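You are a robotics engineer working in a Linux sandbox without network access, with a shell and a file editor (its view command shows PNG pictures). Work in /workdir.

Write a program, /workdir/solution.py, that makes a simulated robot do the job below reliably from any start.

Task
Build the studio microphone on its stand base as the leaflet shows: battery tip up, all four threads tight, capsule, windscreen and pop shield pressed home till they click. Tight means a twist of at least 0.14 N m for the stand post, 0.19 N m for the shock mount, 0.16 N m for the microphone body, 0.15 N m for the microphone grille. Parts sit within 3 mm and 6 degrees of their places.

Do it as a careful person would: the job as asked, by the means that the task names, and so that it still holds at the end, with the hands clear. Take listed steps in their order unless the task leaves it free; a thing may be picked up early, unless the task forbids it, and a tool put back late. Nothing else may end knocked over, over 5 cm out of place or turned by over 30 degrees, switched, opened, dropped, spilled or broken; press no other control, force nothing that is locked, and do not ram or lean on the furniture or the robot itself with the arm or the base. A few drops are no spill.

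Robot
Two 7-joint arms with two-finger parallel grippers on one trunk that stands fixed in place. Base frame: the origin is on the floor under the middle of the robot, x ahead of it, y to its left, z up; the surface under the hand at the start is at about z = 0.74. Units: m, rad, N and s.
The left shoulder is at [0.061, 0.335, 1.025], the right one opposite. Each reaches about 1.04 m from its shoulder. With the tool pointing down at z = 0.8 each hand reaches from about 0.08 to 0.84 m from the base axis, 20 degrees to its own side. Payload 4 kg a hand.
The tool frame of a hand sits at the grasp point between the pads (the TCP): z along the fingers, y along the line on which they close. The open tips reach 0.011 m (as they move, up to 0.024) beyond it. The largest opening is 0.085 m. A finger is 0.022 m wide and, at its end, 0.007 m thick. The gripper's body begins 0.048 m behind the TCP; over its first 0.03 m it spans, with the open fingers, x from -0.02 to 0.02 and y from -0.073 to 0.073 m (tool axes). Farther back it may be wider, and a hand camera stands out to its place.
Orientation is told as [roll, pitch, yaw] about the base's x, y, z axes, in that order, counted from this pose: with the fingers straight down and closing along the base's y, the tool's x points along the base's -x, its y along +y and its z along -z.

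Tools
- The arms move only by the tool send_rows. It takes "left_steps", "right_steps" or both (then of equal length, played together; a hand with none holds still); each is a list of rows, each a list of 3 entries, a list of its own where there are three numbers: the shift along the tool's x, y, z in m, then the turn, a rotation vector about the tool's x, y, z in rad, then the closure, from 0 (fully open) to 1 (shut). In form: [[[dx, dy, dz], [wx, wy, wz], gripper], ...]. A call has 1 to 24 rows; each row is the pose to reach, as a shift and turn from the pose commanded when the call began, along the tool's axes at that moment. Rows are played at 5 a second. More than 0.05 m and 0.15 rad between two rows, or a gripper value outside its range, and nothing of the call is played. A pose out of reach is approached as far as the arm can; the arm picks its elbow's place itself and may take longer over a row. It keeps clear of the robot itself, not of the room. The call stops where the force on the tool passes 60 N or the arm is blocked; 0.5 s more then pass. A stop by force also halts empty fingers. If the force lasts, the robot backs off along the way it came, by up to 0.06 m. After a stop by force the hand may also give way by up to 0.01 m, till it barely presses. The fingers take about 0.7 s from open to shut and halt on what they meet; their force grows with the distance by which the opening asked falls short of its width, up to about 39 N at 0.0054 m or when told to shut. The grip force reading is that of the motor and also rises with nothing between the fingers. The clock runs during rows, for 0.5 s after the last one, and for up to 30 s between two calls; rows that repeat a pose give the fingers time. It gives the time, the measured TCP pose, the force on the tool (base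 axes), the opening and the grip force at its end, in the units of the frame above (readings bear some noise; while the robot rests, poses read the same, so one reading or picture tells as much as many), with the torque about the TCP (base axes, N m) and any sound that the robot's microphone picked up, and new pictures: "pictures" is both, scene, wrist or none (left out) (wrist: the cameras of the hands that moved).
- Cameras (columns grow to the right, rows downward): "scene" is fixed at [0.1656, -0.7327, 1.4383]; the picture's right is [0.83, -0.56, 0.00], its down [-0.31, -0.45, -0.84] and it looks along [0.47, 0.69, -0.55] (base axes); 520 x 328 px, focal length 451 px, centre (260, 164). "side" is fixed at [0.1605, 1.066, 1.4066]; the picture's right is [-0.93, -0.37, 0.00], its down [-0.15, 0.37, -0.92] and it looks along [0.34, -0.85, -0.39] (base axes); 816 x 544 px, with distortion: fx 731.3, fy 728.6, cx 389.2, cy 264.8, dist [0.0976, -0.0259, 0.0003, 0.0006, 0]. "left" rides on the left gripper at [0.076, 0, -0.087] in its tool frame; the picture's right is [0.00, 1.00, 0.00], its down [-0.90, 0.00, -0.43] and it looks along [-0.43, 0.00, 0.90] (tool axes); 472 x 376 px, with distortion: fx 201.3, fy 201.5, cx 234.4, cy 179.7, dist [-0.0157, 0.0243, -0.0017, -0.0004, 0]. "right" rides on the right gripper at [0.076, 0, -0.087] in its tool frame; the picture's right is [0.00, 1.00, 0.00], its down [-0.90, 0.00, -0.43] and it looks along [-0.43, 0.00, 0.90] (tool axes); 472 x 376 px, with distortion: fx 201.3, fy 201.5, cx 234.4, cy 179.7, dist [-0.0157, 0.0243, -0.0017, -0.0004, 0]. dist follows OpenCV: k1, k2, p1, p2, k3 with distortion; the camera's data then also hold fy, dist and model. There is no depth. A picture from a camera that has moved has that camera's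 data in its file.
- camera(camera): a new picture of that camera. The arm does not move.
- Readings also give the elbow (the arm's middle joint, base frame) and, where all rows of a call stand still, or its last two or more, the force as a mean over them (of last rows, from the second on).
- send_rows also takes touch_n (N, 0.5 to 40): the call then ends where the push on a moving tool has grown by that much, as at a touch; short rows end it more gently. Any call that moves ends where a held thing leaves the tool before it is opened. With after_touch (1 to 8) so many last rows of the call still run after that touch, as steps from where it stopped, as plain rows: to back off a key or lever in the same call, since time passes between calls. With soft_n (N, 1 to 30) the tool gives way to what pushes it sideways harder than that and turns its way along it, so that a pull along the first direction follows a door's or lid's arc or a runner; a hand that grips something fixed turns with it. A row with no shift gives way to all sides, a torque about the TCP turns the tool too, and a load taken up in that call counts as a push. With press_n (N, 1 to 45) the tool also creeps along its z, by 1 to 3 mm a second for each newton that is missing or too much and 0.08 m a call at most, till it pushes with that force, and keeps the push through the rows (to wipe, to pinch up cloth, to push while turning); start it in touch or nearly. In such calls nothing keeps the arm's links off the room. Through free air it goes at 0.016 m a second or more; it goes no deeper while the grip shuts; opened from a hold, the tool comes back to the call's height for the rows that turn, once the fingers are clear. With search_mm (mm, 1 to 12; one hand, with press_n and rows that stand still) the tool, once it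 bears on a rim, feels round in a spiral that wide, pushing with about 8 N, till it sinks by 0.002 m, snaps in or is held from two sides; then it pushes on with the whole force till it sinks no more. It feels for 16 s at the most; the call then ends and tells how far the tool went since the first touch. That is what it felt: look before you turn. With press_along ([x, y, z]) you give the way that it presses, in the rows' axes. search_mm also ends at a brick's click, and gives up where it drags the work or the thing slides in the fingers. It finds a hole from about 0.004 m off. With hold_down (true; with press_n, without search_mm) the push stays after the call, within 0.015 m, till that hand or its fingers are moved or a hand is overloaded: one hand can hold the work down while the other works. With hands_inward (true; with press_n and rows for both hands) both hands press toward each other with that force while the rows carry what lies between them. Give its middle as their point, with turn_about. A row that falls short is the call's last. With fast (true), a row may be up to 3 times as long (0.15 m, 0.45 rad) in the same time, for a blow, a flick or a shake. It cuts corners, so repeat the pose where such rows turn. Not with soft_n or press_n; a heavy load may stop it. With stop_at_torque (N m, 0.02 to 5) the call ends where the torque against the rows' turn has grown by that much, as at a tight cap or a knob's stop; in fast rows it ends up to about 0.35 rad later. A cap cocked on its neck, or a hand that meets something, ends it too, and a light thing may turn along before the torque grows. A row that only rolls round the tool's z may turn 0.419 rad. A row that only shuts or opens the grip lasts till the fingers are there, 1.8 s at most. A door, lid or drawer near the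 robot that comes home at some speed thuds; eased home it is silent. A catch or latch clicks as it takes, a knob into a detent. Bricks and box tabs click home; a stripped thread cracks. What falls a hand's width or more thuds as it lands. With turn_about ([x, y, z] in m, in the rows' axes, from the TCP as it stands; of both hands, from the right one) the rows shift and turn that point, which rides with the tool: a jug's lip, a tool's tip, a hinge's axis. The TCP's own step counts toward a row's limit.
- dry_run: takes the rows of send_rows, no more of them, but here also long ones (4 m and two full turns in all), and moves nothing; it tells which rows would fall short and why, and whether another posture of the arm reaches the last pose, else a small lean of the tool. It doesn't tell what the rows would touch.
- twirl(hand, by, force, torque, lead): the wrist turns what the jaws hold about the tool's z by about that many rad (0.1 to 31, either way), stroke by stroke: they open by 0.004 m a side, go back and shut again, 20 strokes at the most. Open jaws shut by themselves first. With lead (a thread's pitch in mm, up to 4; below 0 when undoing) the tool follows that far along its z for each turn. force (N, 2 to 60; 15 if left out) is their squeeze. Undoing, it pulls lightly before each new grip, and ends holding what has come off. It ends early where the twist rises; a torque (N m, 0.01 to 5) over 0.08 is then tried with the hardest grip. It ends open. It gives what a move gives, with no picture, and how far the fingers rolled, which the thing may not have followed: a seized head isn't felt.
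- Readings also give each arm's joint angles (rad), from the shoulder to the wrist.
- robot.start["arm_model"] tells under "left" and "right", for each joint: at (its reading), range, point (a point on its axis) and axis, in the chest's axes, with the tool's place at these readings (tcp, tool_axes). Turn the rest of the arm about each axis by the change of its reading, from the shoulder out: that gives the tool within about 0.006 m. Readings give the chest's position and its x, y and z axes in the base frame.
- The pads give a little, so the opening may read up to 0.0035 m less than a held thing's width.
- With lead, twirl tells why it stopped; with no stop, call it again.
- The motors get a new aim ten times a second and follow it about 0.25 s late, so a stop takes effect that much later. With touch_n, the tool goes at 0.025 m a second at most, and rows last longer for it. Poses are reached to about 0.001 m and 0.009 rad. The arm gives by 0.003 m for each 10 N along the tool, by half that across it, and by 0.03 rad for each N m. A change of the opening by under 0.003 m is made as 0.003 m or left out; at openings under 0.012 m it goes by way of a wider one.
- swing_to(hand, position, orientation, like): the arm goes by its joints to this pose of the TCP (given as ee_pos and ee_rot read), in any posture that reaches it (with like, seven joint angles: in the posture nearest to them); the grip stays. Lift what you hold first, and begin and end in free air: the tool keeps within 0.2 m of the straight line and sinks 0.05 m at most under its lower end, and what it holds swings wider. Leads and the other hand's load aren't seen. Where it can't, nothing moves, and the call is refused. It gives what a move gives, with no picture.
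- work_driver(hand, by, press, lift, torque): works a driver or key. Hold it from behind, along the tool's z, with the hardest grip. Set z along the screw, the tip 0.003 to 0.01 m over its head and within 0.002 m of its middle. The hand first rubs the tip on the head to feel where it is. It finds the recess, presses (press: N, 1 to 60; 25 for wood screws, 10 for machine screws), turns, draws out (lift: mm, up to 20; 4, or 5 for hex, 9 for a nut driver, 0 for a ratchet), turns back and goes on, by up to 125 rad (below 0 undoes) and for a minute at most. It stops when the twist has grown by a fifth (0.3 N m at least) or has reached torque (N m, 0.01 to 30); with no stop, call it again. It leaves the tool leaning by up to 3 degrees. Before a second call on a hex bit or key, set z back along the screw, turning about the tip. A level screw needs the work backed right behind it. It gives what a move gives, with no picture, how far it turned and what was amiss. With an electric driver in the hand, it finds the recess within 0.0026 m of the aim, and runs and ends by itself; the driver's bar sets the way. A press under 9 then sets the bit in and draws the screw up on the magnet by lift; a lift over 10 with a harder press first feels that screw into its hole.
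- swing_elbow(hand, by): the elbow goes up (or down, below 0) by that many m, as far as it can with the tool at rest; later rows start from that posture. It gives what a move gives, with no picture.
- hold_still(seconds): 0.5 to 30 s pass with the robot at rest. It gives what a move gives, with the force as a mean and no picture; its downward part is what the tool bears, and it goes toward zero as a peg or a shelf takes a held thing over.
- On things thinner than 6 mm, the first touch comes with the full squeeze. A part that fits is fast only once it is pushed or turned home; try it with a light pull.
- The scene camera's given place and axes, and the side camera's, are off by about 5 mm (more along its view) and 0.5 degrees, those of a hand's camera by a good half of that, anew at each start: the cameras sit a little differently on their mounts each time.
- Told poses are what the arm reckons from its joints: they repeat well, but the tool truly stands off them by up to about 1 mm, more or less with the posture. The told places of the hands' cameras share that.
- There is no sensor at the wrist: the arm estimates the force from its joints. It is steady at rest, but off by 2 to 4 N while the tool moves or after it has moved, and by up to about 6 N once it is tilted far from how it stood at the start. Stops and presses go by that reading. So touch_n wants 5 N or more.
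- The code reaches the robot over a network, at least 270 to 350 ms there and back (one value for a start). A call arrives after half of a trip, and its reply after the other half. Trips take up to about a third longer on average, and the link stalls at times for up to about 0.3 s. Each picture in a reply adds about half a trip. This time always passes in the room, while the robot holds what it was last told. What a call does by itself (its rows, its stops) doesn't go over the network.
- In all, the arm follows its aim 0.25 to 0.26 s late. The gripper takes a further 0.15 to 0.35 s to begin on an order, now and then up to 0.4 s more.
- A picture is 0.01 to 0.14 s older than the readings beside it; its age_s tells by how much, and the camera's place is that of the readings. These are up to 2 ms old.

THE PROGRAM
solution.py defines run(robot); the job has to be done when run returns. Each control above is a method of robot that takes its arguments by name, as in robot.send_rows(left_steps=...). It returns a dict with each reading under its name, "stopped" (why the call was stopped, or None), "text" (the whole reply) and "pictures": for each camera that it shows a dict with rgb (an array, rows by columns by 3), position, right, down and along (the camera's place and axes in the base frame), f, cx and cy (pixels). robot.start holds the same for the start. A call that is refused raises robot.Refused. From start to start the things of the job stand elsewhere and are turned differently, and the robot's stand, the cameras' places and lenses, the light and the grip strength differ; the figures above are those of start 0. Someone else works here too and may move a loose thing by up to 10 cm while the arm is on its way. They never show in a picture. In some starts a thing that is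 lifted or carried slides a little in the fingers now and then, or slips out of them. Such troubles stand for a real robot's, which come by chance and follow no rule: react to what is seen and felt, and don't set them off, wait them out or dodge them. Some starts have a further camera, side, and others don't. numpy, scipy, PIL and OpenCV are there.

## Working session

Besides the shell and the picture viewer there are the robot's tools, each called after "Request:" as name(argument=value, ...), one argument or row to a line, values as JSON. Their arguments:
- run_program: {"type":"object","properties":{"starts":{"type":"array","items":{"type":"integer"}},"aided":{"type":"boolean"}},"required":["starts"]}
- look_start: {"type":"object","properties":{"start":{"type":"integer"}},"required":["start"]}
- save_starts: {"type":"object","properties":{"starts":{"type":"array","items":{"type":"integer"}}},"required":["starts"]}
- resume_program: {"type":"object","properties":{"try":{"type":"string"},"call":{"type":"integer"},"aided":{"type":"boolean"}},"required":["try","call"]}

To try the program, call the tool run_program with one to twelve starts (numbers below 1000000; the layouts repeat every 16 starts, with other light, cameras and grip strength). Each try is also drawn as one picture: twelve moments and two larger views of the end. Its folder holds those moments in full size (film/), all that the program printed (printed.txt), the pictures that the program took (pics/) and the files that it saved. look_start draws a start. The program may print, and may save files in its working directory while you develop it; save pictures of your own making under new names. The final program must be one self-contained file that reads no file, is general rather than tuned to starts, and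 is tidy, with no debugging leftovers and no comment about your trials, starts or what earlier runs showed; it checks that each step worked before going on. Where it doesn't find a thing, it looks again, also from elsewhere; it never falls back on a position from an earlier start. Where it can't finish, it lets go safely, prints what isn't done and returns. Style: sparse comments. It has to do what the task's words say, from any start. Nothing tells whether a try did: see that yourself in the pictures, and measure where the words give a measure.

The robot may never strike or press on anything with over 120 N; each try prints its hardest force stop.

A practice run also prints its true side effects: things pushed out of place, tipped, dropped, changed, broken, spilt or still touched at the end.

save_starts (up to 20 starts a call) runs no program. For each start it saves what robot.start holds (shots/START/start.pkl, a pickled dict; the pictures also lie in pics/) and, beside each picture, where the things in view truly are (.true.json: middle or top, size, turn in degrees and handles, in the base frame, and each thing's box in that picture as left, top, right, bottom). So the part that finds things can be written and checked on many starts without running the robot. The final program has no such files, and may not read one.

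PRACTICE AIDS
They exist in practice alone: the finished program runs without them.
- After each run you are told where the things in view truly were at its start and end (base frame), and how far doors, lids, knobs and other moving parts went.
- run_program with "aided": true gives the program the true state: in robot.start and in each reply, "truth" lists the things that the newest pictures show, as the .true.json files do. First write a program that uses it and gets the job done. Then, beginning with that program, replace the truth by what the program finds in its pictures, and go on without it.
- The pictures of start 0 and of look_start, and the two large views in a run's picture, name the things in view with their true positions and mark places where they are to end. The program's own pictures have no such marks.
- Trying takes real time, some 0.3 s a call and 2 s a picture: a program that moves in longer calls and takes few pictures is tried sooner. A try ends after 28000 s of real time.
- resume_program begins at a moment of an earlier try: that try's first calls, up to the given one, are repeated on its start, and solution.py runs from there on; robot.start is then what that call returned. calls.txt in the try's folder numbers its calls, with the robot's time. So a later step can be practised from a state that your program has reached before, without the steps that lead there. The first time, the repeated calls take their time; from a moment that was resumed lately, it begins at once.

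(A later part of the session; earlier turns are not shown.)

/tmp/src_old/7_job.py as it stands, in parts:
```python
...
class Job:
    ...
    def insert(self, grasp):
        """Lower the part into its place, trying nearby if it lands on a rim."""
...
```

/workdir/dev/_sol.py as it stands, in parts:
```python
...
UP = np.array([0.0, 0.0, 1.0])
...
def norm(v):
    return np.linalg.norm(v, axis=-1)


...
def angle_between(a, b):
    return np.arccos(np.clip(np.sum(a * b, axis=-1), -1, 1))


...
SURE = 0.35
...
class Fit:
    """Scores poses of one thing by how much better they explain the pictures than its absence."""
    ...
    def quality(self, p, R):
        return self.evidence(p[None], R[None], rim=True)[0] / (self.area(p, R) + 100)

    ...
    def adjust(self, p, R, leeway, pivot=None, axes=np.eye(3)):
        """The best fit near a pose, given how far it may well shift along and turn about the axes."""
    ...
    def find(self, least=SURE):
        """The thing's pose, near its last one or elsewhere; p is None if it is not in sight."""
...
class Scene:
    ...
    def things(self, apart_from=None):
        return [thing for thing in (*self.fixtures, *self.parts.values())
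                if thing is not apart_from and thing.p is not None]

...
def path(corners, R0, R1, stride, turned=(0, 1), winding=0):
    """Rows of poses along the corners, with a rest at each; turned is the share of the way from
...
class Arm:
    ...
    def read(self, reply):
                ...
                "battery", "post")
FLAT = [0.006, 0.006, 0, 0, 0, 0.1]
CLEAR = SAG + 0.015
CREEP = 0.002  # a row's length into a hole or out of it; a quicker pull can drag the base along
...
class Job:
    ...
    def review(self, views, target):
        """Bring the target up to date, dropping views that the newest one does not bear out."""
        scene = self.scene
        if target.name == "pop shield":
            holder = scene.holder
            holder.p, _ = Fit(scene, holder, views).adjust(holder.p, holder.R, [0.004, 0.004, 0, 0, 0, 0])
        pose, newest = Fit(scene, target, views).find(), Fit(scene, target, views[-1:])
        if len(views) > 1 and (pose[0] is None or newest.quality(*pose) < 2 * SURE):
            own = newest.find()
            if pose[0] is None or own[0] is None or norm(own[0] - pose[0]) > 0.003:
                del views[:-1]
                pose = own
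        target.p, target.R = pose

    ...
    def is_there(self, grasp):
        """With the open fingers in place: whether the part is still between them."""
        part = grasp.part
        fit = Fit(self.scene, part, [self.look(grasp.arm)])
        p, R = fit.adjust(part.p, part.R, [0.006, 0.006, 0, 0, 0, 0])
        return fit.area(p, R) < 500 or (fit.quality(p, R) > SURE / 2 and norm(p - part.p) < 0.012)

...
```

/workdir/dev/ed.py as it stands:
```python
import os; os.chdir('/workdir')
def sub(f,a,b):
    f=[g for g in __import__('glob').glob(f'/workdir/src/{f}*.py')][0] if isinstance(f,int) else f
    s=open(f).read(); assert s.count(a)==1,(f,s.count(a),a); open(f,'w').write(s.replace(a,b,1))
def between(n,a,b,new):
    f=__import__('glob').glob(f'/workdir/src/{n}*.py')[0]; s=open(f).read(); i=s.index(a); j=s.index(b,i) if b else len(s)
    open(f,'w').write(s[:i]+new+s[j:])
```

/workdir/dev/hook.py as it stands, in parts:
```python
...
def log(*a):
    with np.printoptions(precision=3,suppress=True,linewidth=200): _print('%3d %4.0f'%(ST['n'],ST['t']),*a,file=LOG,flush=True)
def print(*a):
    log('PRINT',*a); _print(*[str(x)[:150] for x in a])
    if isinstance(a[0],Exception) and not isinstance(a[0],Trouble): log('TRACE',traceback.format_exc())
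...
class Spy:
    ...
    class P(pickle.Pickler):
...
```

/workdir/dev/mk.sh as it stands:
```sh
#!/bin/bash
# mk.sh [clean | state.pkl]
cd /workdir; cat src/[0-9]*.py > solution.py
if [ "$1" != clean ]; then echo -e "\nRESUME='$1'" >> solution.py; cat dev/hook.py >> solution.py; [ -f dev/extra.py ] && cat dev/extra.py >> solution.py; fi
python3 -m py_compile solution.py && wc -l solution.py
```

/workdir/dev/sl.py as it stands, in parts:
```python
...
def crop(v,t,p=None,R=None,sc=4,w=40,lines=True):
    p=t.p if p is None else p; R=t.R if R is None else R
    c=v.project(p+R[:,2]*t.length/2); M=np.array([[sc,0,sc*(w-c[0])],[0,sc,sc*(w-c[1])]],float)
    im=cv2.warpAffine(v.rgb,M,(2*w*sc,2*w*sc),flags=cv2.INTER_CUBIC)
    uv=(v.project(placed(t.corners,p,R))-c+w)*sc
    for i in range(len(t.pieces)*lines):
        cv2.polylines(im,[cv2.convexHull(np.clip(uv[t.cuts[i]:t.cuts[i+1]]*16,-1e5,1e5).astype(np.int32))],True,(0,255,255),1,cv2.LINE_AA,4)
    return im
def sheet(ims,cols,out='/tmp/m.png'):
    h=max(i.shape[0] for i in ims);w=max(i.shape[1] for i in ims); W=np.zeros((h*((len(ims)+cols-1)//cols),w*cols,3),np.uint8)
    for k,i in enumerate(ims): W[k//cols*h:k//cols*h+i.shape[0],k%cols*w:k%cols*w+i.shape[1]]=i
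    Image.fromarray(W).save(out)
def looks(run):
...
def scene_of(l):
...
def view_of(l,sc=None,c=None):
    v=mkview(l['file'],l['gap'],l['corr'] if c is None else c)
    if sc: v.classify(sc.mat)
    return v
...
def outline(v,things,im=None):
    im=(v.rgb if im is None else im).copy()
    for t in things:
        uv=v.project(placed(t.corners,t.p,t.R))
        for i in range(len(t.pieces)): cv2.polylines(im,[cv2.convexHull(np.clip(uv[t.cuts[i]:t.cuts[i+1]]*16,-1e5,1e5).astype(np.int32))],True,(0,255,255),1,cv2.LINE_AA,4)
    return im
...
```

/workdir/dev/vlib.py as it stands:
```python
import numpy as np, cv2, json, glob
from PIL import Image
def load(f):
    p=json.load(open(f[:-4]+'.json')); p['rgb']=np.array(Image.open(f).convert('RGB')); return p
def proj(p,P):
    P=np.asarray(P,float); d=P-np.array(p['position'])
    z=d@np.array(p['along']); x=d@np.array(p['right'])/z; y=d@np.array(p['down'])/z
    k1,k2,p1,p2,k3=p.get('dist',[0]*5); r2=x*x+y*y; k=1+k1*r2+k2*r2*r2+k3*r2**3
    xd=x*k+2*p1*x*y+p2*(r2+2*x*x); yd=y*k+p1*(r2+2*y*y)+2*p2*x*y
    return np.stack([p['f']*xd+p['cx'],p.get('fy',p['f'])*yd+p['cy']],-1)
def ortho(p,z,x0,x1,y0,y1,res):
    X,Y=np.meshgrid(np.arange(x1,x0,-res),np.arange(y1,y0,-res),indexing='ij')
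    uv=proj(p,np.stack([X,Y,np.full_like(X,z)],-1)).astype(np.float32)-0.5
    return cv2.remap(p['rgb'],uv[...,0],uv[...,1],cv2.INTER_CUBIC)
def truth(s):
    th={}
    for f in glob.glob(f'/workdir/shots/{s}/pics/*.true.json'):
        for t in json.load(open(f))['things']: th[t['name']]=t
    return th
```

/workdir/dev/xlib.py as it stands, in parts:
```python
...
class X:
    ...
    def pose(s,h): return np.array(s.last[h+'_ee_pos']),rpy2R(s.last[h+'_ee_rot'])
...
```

```bash
cd /workdir; export OMP_NUM_THREADS=1 OPENBLAS_NUM_THREADS=1; grep -n "did not go in" -B3 -A22 runs/053_start170/log.txt | cut -c1-150; sed -n 296,320p runs/053_start170/calls.txt | cut -c1-200; cat > /tmp/a.py <<'E'
import sys; sys.path.insert(0,'/workdir/dev')
from sl import *
L=looks('053_start170')
ims=[]
for n in [298,300,304,311,318]+[k for k in L if k>318][:1]:
    l=L[n]; sc=scene_of(l); v=view_of(l,sc)
    ims.append(outline(v,[t for t in [sc.parts['body'],sc.base] if t.p is not None]))
sheet(ims,3)
E
python3 /tmp/a.py
```

```text
123-482 1241     touch at +21.6 F [-1.1 -0.2 -2.1]
124-487 1251     touch at +21.6 F [-0.9 -0.3 -1.6]
125-488 1252     touch at +21.7 F [-0.4  0.1 -1. ]
126:490 1258 PRINT the body did not go in
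127-492 1266     touch at +9.1 F [-0.1  0.3 -1.3]
128-495 1270 set body (498.2 -14.1 752.0)
129-495 1270 == step body
130-500 1284 tower at (323.2 -38.7 758.0) tilt 0
131-502 1293 review 1 body at (498.2 -8.3 791.0) tilt 0 q 2.9 
132-506 1307 review 2 body at (498.1 -7.6 791.0) tilt 0 q 2.9 
133-507 1314 pick body r F a0 lean 0 m12 w44
134-511 1320 there 7146 q 2.85 d 0.7
135-518 1336 hold at (356.7 -75.9 921.5) tilt 1
136-523 1348     touch at +19.4 F [-0.9 -1.2  0.1]
137-524 1350     touch at +19.5 F [-0.9 -0.9 -0.8]
138-529 1360     touch at +19.9 F [ 0.6  0.2 -0.5]
139-530 1361     touch at +20.2 F [-0.5  0.3 -0.5]
140-535 1371     touch at +19.3 F [-0.9  1.2 -1. ]
141-536 1373     touch at +19.3 F [-0.3 -0.3 -2.4]
142-541 1383     touch at +20.0 F [-1.  -1.9 -0.7]
143-542 1384     touch at +20.4 F [-0.4 -1.9  0.1]
144-546 1393     touch at +21.3 F [-0.8 -0.5 -1.5]
145-547 1394     touch at +21.5 F [-1.5 -0.3 -2.6]
146-552 1405     touch at +8.2 F [ 4.3  1.4 -1.8]
147-577 1541     twirl 0.0 sum 18.8 [ 0.391  0.468 -0.599  1.909  0.333  0.866  0.911] the twist at the wrist rose to the torque asked for [0.11, -0.1
148-583 1552     touch at +6.4 F [0.  0.7 1.7]
296 866.0 s send_rows
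297 873.6 s send_rows
298 874.0 s camera
299 880.3 s send_rows
300 880.6 s camera
301 890.1 s send_rows
302 893.8 s send_rows
303 896.1 s swing_elbow
304 896.5 s camera
305 902.0 s send_rows
306 903.5 s send_rows
307 904.7 s send_rows
308 905.9 s send_rows
309 907.2 s send_rows
310 911.2 s send_rows
311 911.5 s camera
312 914.0 s send_rows
313 915.4 s send_rows
314 919.6 s send_rows
315 921.5 s send_rows
316 923.4 s send_rows
317 927.9 s send_rows
318 928.3 s camera
319 931.1 s send_rows
320 932.3 s send_rows
```

View /tmp/m.png

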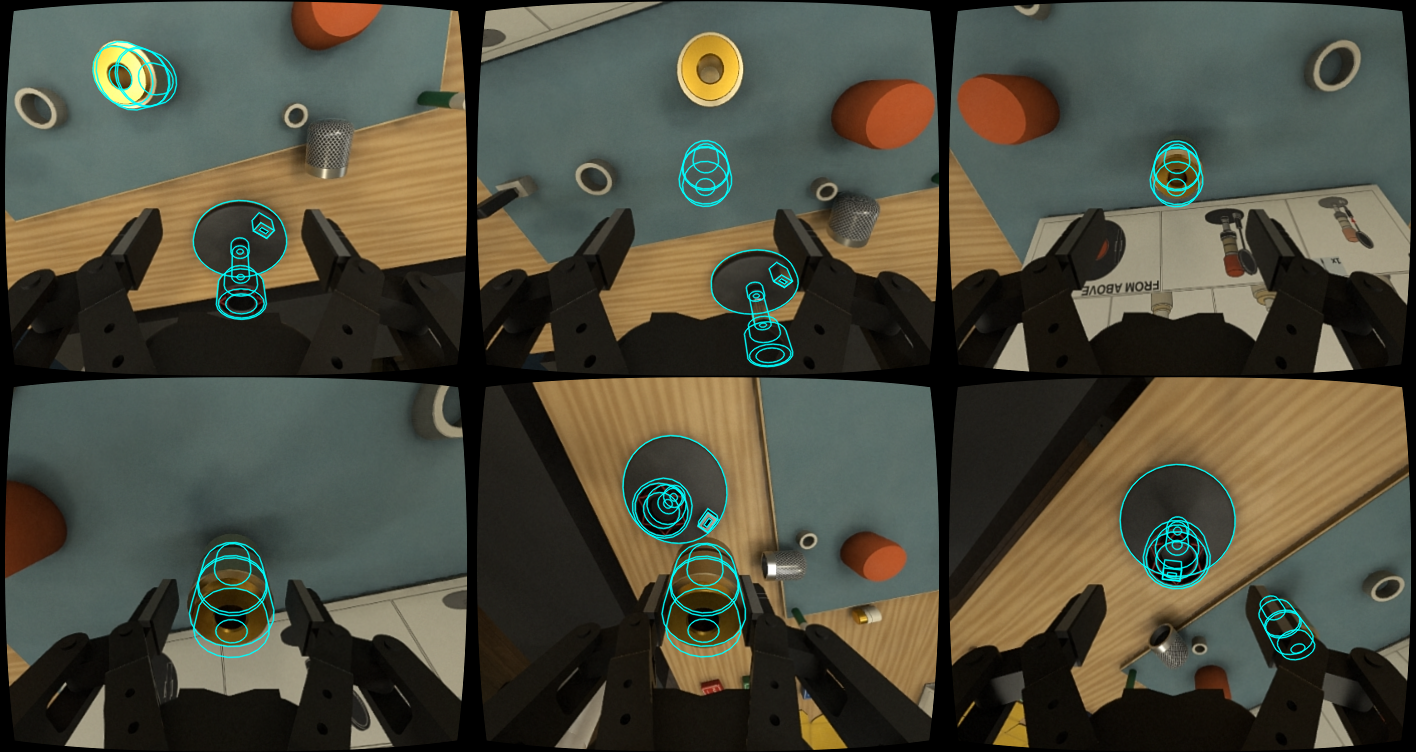

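```bash
cd /workdir; export OMP_NUM_THREADS=1 OPENBLAS_NUM_THREADS=1; sed -n 1,46p runs/053_start170/log.txt | grep -E "calib|tower|touch|there|hold|posture"| cut -c1-150; for d in runs/05[023]_start* runs/042_start*; do awk -v d=$d '/ pick /{p=$0} / there /{if ($8>3.2) print d, p, "|", $4,$6,$8}' $d/log.txt; done | cut -c6-140; cat runs/05[023]_start*/log.txt runs/042_start*/log.txt | grep -c " there "
```

```text
 31   78 there 22914 q 3.49 d 0.0
 36   95     touch at +9.3 F [  0.5   0.3 -14.4]
 56  140 calib left (-1.8 -0.1 4.4 -1.6 -0.4 -1.2) at (323.8 -39.1 758.0) tilt 0
 73  180 calib right (1.1 1.5 2.1 -0.8 0.2 -5.9) at (324.7 -39.2 758.0) tilt 0
 79  196 tower at (324.7 -39.2 758.0) tilt 0
 89  218 there 2193 q 2.09 d 2.1
 95  239     touch at +10.8 F [-1.8  3.4  1.8]
 96  240     touch at +10.7 F [-1.7  3.3  1.7]
110  272 there 2110 q 1.03 d 0.8
120  301 hold at (361.6 -72.7 842.5) tilt 0
125  313     touch at +8.7 F [ 1.1 -1.6 -1.5]
156  455     touch at +7.0 F [ 0.3 -0.2  2.3]
164  472 tower at (324.3 -39.2 758.0) tilt 0
177  506 there 7620 q 2.49 d 0.9
181  519     touch at +8.5 F [-0.8 -0.1  1.1]
197  554 there 7810 q 2.81 d 1.9
208  585 hold at (359.4 -75.0 875.4) tilt 0
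213  597     touch at +12.7 F [-0.3 -1.8  0.1]
214  599     touch at +12.5 F [-1.3 -0.2  0.4]
219  608     touch at +8.7 F [ 2.8 -1.3  1.6]
247  738     touch at +5.1 F [ 0.4 -2.   3.2]
050_start136 460 1381 pick grille r S a68 lean 26 m12 w43 | 6261 1.97 3.5
050_start136 576 1734 pick pop shield r F a38 lean 40 m12 w18 | 2545 1.66 3.8
050_start137 537 1540 pick grille l S a68 lean 25 m12 w43 | 6920 2.15 5.9
050_start137 682 1956 pick pop shield r F a38 lean 40 m12 w18 | 2291 1.39 5.4
050_start139  85  222 pick post r L a90 lean 0 m12 w52 | 2765 -0.58 14.3
050_start139 100  266 pick post l S a68 lean 22 m12 w22 | 2455 1.26 4.8
050_start139 596 1808 pick pop shield r F a38 lean 40 m12 w18 | 2575 1.39 4.5
050_start140 106  270 pick post r S a68 lean 22 m12 w22 | 2142 1.37 4.7
050_start140 622 1813 pick windscreen r F a0 lean 0 m12 w57 | 10539 3.45 3.5
050_start141 139  358 pick post r F a0 lean 0 m12 w22 | 2010 0.65 5.9
050_start141 304  894 pick body r S a68 lean 22 m12 w44 | 7634 2.43 3.8
050_start141 582 1711 pick windscreen r S a0 lean 0 m12 w57 | 10255 2.90 3.9
050_start141 642 1856 pick pop shield r F a38 lean 41 m12 w18 | 2280 1.41 8.6
050_start142 648 2000 pick pop shield r F a38 lean 41 m12 w18 | 2464 1.49 4.3
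050_start143 565 1747 pick pop shield r F a55 lean 58 m12 w18 | 3059 0.17 5.4
050_start144 617 1885 pick pop shield r F a45 lean 46 m12 w18 | 2630 1.08 3.9
050_start145 192  567 pick shock mount r F a0 lean 0 m12 w54 | 1466 -3.45 67.7
050_start146 600 1815 pick windscreen r S a0 lean 16 m12 w57 | 10530 3.22 3.4
050_start146 620 1871 pick windscreen r F a0 lean 0 m12 w57 | 10616 3.24 3.9
050_start146 658 1958 pick pop shield r F a38 lean 40 m12 w18 | 2384 1.52 6.9
050_start147 417 1305 pick grille r S a55 lean 35 m12 w43 | 9982 1.27 33.1
050_start147 562 1725 pick pop shield r F a38 lean 41 m12 w18 | 2464 1.33 3.5
052_start148 103  282 pick post r S a68 lean 22 m12 w22 | 2097 1.88 3.6
052_start149 104  273 pick post r S a68 lean 22 m12 w22 | 2137 1.50 4.0
052_start149 604 1784 pick pop shield r F a38 lean 40 m12 w18 | 2471 1.60 4.1
052_start150 106  274 pick post r S a68 lean 22 m12 w22 | 2098 1.85 3.4
052_start151 588 1779 pick pop shield r F a38 lean 40 m12 w18 | 2319 1.35 4.7
052_start152 569 1726 pick pop shield r F a38 lean 40 m12 w18 | 2471 1.39 3.5
052_start153  84  217 pick post r S a62 lean 20 m12 w22 | 2029 1.83 4.9
052_start153 504 1479 pick grille l S a68 lean 25 m12 w43 | 6569 1.92 5.2
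052_start153 644 1886 pick pop shield r F a38 lean 40 m12 w18 | 2331 1.43 7.3
052_start154 105  277 pick post r F a0 lean 0 m12 w22 | 2052 0.53 4.3
052_start155 196  578 pick shock mount r S a15 lean 15 m12 w54 | 919 -0.18 63.4
052_start155 595 1772 pick pop shield r F a38 lean 41 m12 w18 | 2691 1.44 3.4
052_start156 126  321 pick post r S a68 lean 22 m12 w22 | 2319 1.73 4.9
052_start156 541 1539 pick grille r S a68 lean 22 m12 w43 | 6932 2.35 3.3
052_start156 676 1926 pick pop shield r F a55 lean 57 m12 w18 | 3010 0.39 3.4
052_start157 121  291 pick post r S a68 lean 26 m7 w22 | 1964 1.05 3.3
052_start157 143  351 pick post r S a68 lean 22 m12 w22 | 3094 1.51 29.0
052_start157 712 2054 pick pop shield r F a38 lean 41 m12 w18 | 2452 1.35 4.1
052_start158 515 1565 pick grille r S a68 lean 26 m12 w43 | 6154 1.72 3.3
053_start161  86  215 pick post r S a68 lean 22 m7 w22 | 1912 1.65 4.7
053_start161 590 1732 pick windscreen r S a0 lean 0 m12 w57 | 9487 3.14 3.4
053_start163  27   77 pick base r S a0 lean 0 m12 w26 | 22105 3.31 3.4
053_start163 433 1325 pick grille r S a62 lean 28 m12 w43 | 7078 1.30 16.6
053_start164  27   81 pick base r S a0 lean 4 m12 w26 | 23040 2.67 3.4
053_start164 106  285 pick post r S a68 lean 22 m12 w22 | 2709 1.37 27.0
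053_start164 142  374 pick post r F a0 lean 0 m12 w22 | 1835 0.59 6.8
053_start165 101  249 pick post r S a68 lean 22 m12 w22 | 2046 1.74 4.9
053_start165 466 1334 pick grille r L a145 lean 35 m12 w43 | 6114 0.85 3.5
053_start165 606 1744 pick pop shield r F a38 lean 41 m12 w18 | 2253 1.53 6.8
053_start166 108  287 pick post r S a68 lean 22 m12 w22 | 2123 1.78 3.3
053_start166 625 1847 pick pop shield r F a38 lean 41 m12 w18 | 2508 1.49 3.6
053_start167 585 1736 pick pop shield r F a38 lean 41 m12 w18 | 2502 1.36 4.7
053_start168 578 1684 pick pop shield r F a38 lean 41 m12 w18 | 2379 1.29 3.7
053_start169  83  219 pick post r S a62 lean 18 m12 w22 | 2067 1.83 3.9
053_start169 463 1344 pick grille l S a68 lean 26 m12 w43 | 7117 2.00 4.2
053_start170 305  902 pick body r F a0 lean 0 m12 w44 | 7513 2.35 9.0
053_start170 821 2198 pick pop shield r F a38 lean 41 m12 w18 | 2427 1.69 7.3
053_start171 100  264 pick post l S a62 lean 31 m7 w22 | there no for
053_start171 100  264 pick post l S a62 lean 31 m7 w22 | there no for
053_start171 596 1757 pick windscreen r F a0 lean 0 m12 w57 | 9940 3.45 3.3
042_start124  43  117 pick base r S a0 lean 0 m12 w26 | 22121 3.15 3.5
042_start124 482 1431 pick grille r S a68 lean 22 m12 w43 | 6069 2.34 4.0
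042_start124 581 1744 pick windscreen r F a0 lean 0 m12 w57 | 9751 3.41 3.6
042_start125 103  266 pick post r S a68 lean 26 m7 w22 | 1974 1.18 3.4
042_start125 124  333 pick post r F a0 lean 0 m12 w22 | 2107 0.72 4.9
042_start126 869 2431 pick pop shield r F a38 lean 41 m12 w18 | 2432 1.27 4.5
042_start127  82  217 pick post r S a62 lean 20 m12 w22 | 1835 1.73 4.2
042_start127 166  501 pick shock mount l S a0 lean 0 m12 w54 | 1106 -1.52 78.3
042_start128 589 1809 pick windscreen r F a0 lean 0 m12 w57 | 9975 3.48 4.0
042_start129  84  223 pick post r S a68 lean 22 m4 w22 | 1910 1.80 4.2
042_start129 491 1488 pick grille r S a68 lean 22 m12 w43 | 6412 2.77 3.3
042_start129 565 1752 pick windscreen r S a0 lean 0 m12 w57 | 10506 3.19 4.0
042_start129 620 1888 pick pop shield r F a38 lean 41 m12 w18 | 2377 1.38 5.2
042_start131 264  825 pick body l S a68 lean 22 m12 w44 | 8993 2.22 3.4
042_start131 437 1341 pick grille r S a55 lean 35 m12 w43 | 7958 1.57 20.1
042_start132 103  282 pick post r S a68 lean 22 m12 w22 | 2257 1.82 4.2
042_start132 507 1529 pick capsule l S a62 lean 28 m12 w26 | 2305 1.56 4.1
042_start133 266  846 pick body l S a68 lean 26 m12 w44 | 7319 2.16 3.6
042_start133 446 1389 pick grille r L a145 lean 35 m12 w43 | 6499 0.69 3.6
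042_start133 601 1856 pick pop shield r F a38 lean 40 m12 w18 | 2366 1.57 6.8
042_start134  89  235 pick post r L a105 lean 15 m7 w22 | 313 -0.29 24.8
042_start134 123  327 pick post r S a68 lean 22 m12 w22 | 1992 1.49 3.4
042_start134 297  917 pick body r S a68 lean 24 m12 w44 | 7811 1.69 3.7
042_start135 633 1931 pick pop shield r F a38 lean 40 m12 w18 | 2214 1.50 7.5
809
```

```bash
cd /workdir; export OMP_NUM_THREADS=1 OPENBLAS_NUM_THREADS=1; cat > /tmp/a.py <<'E'
import sys; sys.path.insert(0,'/workdir/dev')
from sl import *
ims=[]
L=looks('053_start170')
for n in [300,304,311]:
    l=L[n]; sc=scene_of(L[304] if n==300 else l); v=view_of(l,sc)
    ims.append(crop(v,sc.parts['body'],sc=4,w=58))
L=looks('053_start171')
for n in [86,99,106]:
    l=L[n]; sc=scene_of(l); v=view_of(l,sc)
    ims.append(outline(v,sc.things()))
sheet(ims,3)
E
python3 /tmp/a.py
```

```text
(no output)
```

View /tmp/m.png

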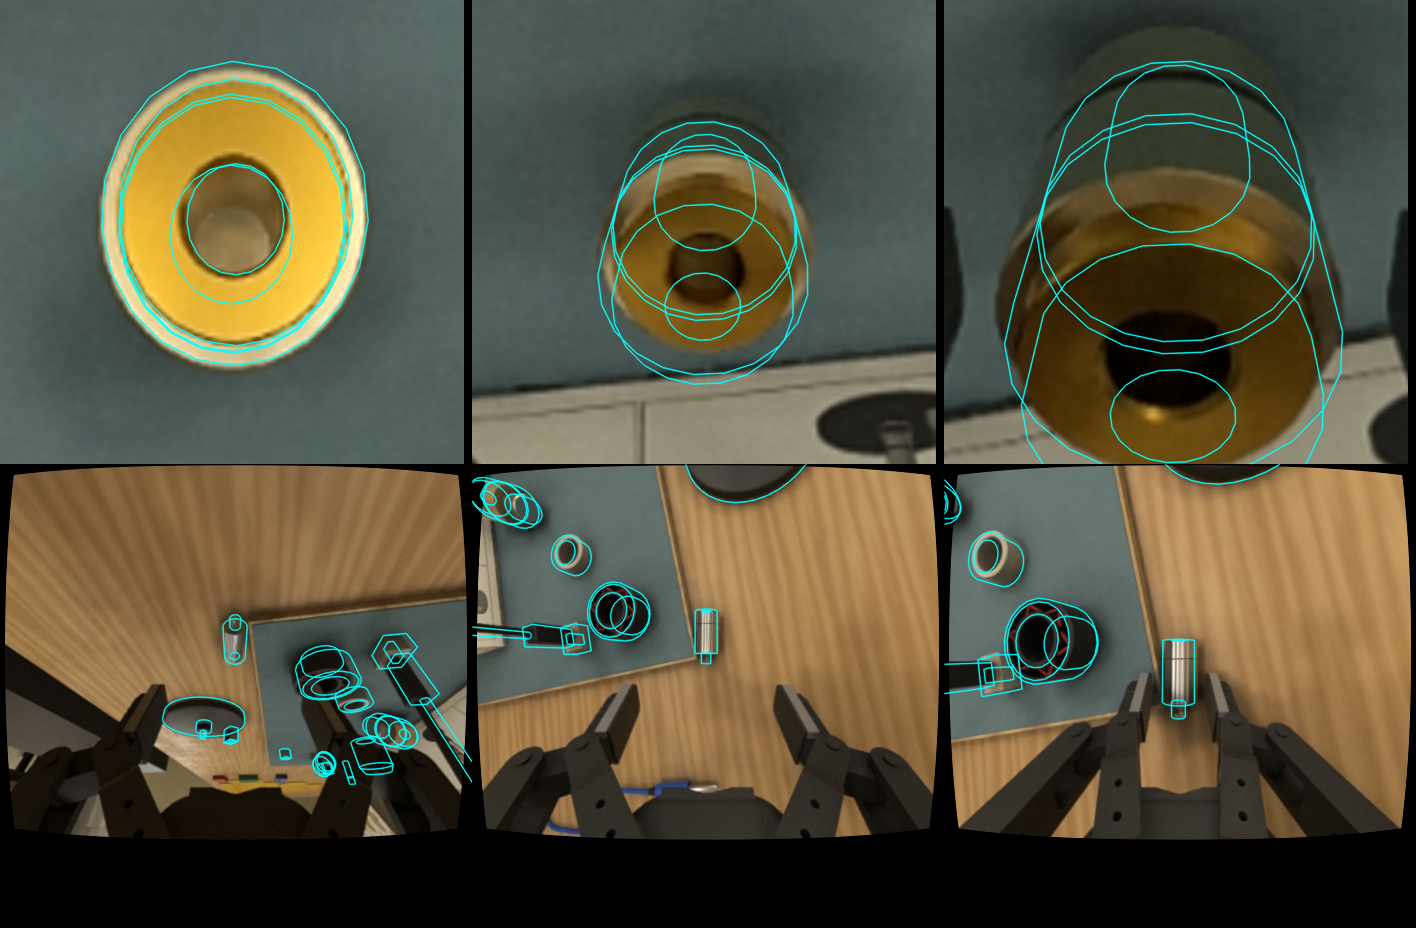

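```bash
cd /workdir; export OMP_NUM_THREADS=1 OPENBLAS_NUM_THREADS=1; cat > /tmp/a.py <<'E'
import sys,re; sys.path.insert(0,'/workdir/dev')
from sl import *
import multiprocessing as mp
def one(d):
    L=looks(d); out=[]; keys=list(L)
    lines=open(d+'/log.txt').read().split('\n')
    for i,ln in enumerate(lines):
        m=re.match(r'\s*(\d+)\s+\d+ review 2 (.*?) at',ln)
        if m and ' pick ' in lines[i+1]:
            n=int(m[1]); nxt=[k for k in keys if k>n]
            if not nxt or L[nxt[0]]['parts'].get(m[2],(None,))[0] is None: continue
            sc=scene_of(L[nxt[0]]); v=view_of(L[n],sc); t=sc.parts[m[2]]
            f=Fit(sc,t,[v]); p,R=f.adjust(t.p,t.R,[.006,.006,0,0,0,0])
            out.append((norm(p-t.p)*1e3,f.quality(t.p,t.R),f.quality(p,R),d[-12:],n,m[2]))
    return out
with mp.Pool(2) as P: r=sum(P.map(one,sorted(glob.glob('/workdir/runs/05[23]_start*'))),[])
print(len(r)); r.sort(reverse=True)
for x in r[:22]: print('%.1f %.2f %.2f'%x[:3],*x[3:])
E
time python3 /tmp/a.py
```

```text
395
7.6 1.38 2.85 053_start170 304 body
3.2 1.51 1.57 052_start155 594 pop shield
3.0 1.07 1.29 052_start151 109 post
2.8 2.86 2.97 053_start164 26 base
2.8 1.28 1.34 053_start160 629 pop shield
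2.8 3.23 3.42 053_start163 26 base
2.7 3.15 3.27 053_start160 29 base
2.6 1.85 1.87 053_start161 85 post
2.6 2.32 2.42 053_start160 269 body
2.5 1.47 1.55 053_start162 633 pop shield
2.5 3.54 3.67 052_start158 25 base
2.3 3.14 3.25 053_start171 24 base
2.3 1.16 1.24 052_start157 142 post
2.2 1.69 1.79 053_start166 445 capsule
2.2 0.89 0.94 053_start164 604 pop shield
2.2 1.67 1.70 053_start169 82 post
2.2 3.35 3.46 052_start152 25 base
2.1 2.74 2.62 052_start154 297 body
2.1 2.69 2.79 053_start168 478 grille
2.1 2.95 3.07 052_start154 481 grille
2.1 0.83 0.83 052_start156 675 pop shield
2.0 3.66 3.68 052_start153 24 base
real	0m36.303s
user	1m2.760s
sys	0m7.030s
```

```bash
cd /workdir; export OMP_NUM_THREADS=1 OPENBLAS_NUM_THREADS=1; cat > /tmp/e.py <<'E'
import sys; sys.path.insert(0,'/workdir/dev')
from ed import *
sub(7,'''        if len(views) > 1 and (pose[0] is None or newest.quality(*pose) < 2 * SURE):
            own = newest.find()
            if pose[0] is None or own[0] is None or norm(own[0] - pose[0]) > 0.003:
''','''        if len(views) > 1:
            doubted = pose[0] is None or newest.quality(*pose) < 2 * SURE
            own = newest.find() if doubted else newest.adjust(*pose, SLIDE)
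            if pose[0] is None or own[0] is None or norm(own[0] - pose[0]) > 0.004:
''')
sub(7,'''FLAT = [0.006, 0.006, 0, 0, 0, 0.1]
''','''SLIDE, FLAT = [0.006, 0.006, 0, 0, 0, 0], [0.006, 0.006, 0, 0, 0, 0.1]
''')
sub(7,'''fit.adjust(part.p, part.R, [0.006, 0.006, 0, 0, 0, 0])''','''fit.adjust(part.p, part.R, SLIDE)''')
sub(7,'''.adjust(holder.p, holder.R, [0.004, 0.004, 0, 0, 0, 0])''','''.adjust(holder.p, holder.R, [0.004, 0.004, 0, 0, 0, 0])''')
E
python3 /tmp/e.py; cat > /tmp/a.py <<'E'
import sys; sys.path.insert(0,'/workdir/dev')
from sl import *
job=object.__new__(Job)
for run,name,seq in (('053_start170','body',[298,300,304]),('052_start148','pop shield',[585,588,590]),('052_start148','pop shield',[604,606,608,610,614])):
    L=looks(run)
    sc=scene_of(L[seq[0]]); job.scene=sc; t=sc.parts[name]; views=[]
    for n in seq:
        views=views[-1:]+[view_of(L[n],sc)]
        job.review(views,t)
        print(n,len(views),t.p is not None and (np.round(t.middle*1e3,1),round(np.degrees(angle_between(t.axis,UP)))))
E
python3 /tmp/a.py; dev/mk.sh; timeout 500 python3 dev/mock.py 2 3 0.1 1 2>&1 | tail
```

```text
298 1 (array([559.5, -12.6, 791. ]), 0)
300 2 (array([638.1, -34.3, 791. ]), 0)
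304 1 (array([630.5, -32.5, 791. ]), 0)
585 1 (array([638.9, 298.5, 860.8]), 3)
588 2 (array([640.2, 299.5, 860.8]), 3)
590 2 (array([642.3, 300.4, 860.9]), 3)
604 1 (array([642.3, 300.2, 860.9]), 2)
606 2 (array([641.3, 300.4, 860.8]), 3)
608 2 (array([639.7, 299.5, 860.8]), 3)
610 2 (array([643.8, 299. , 860.9]), 2)
614 2 (array([638.8, 299.5, 860.8]), 4)
1846 solution.py
2 ok 459c 133s 
3 ok 449c 104s 30:base slipped
```

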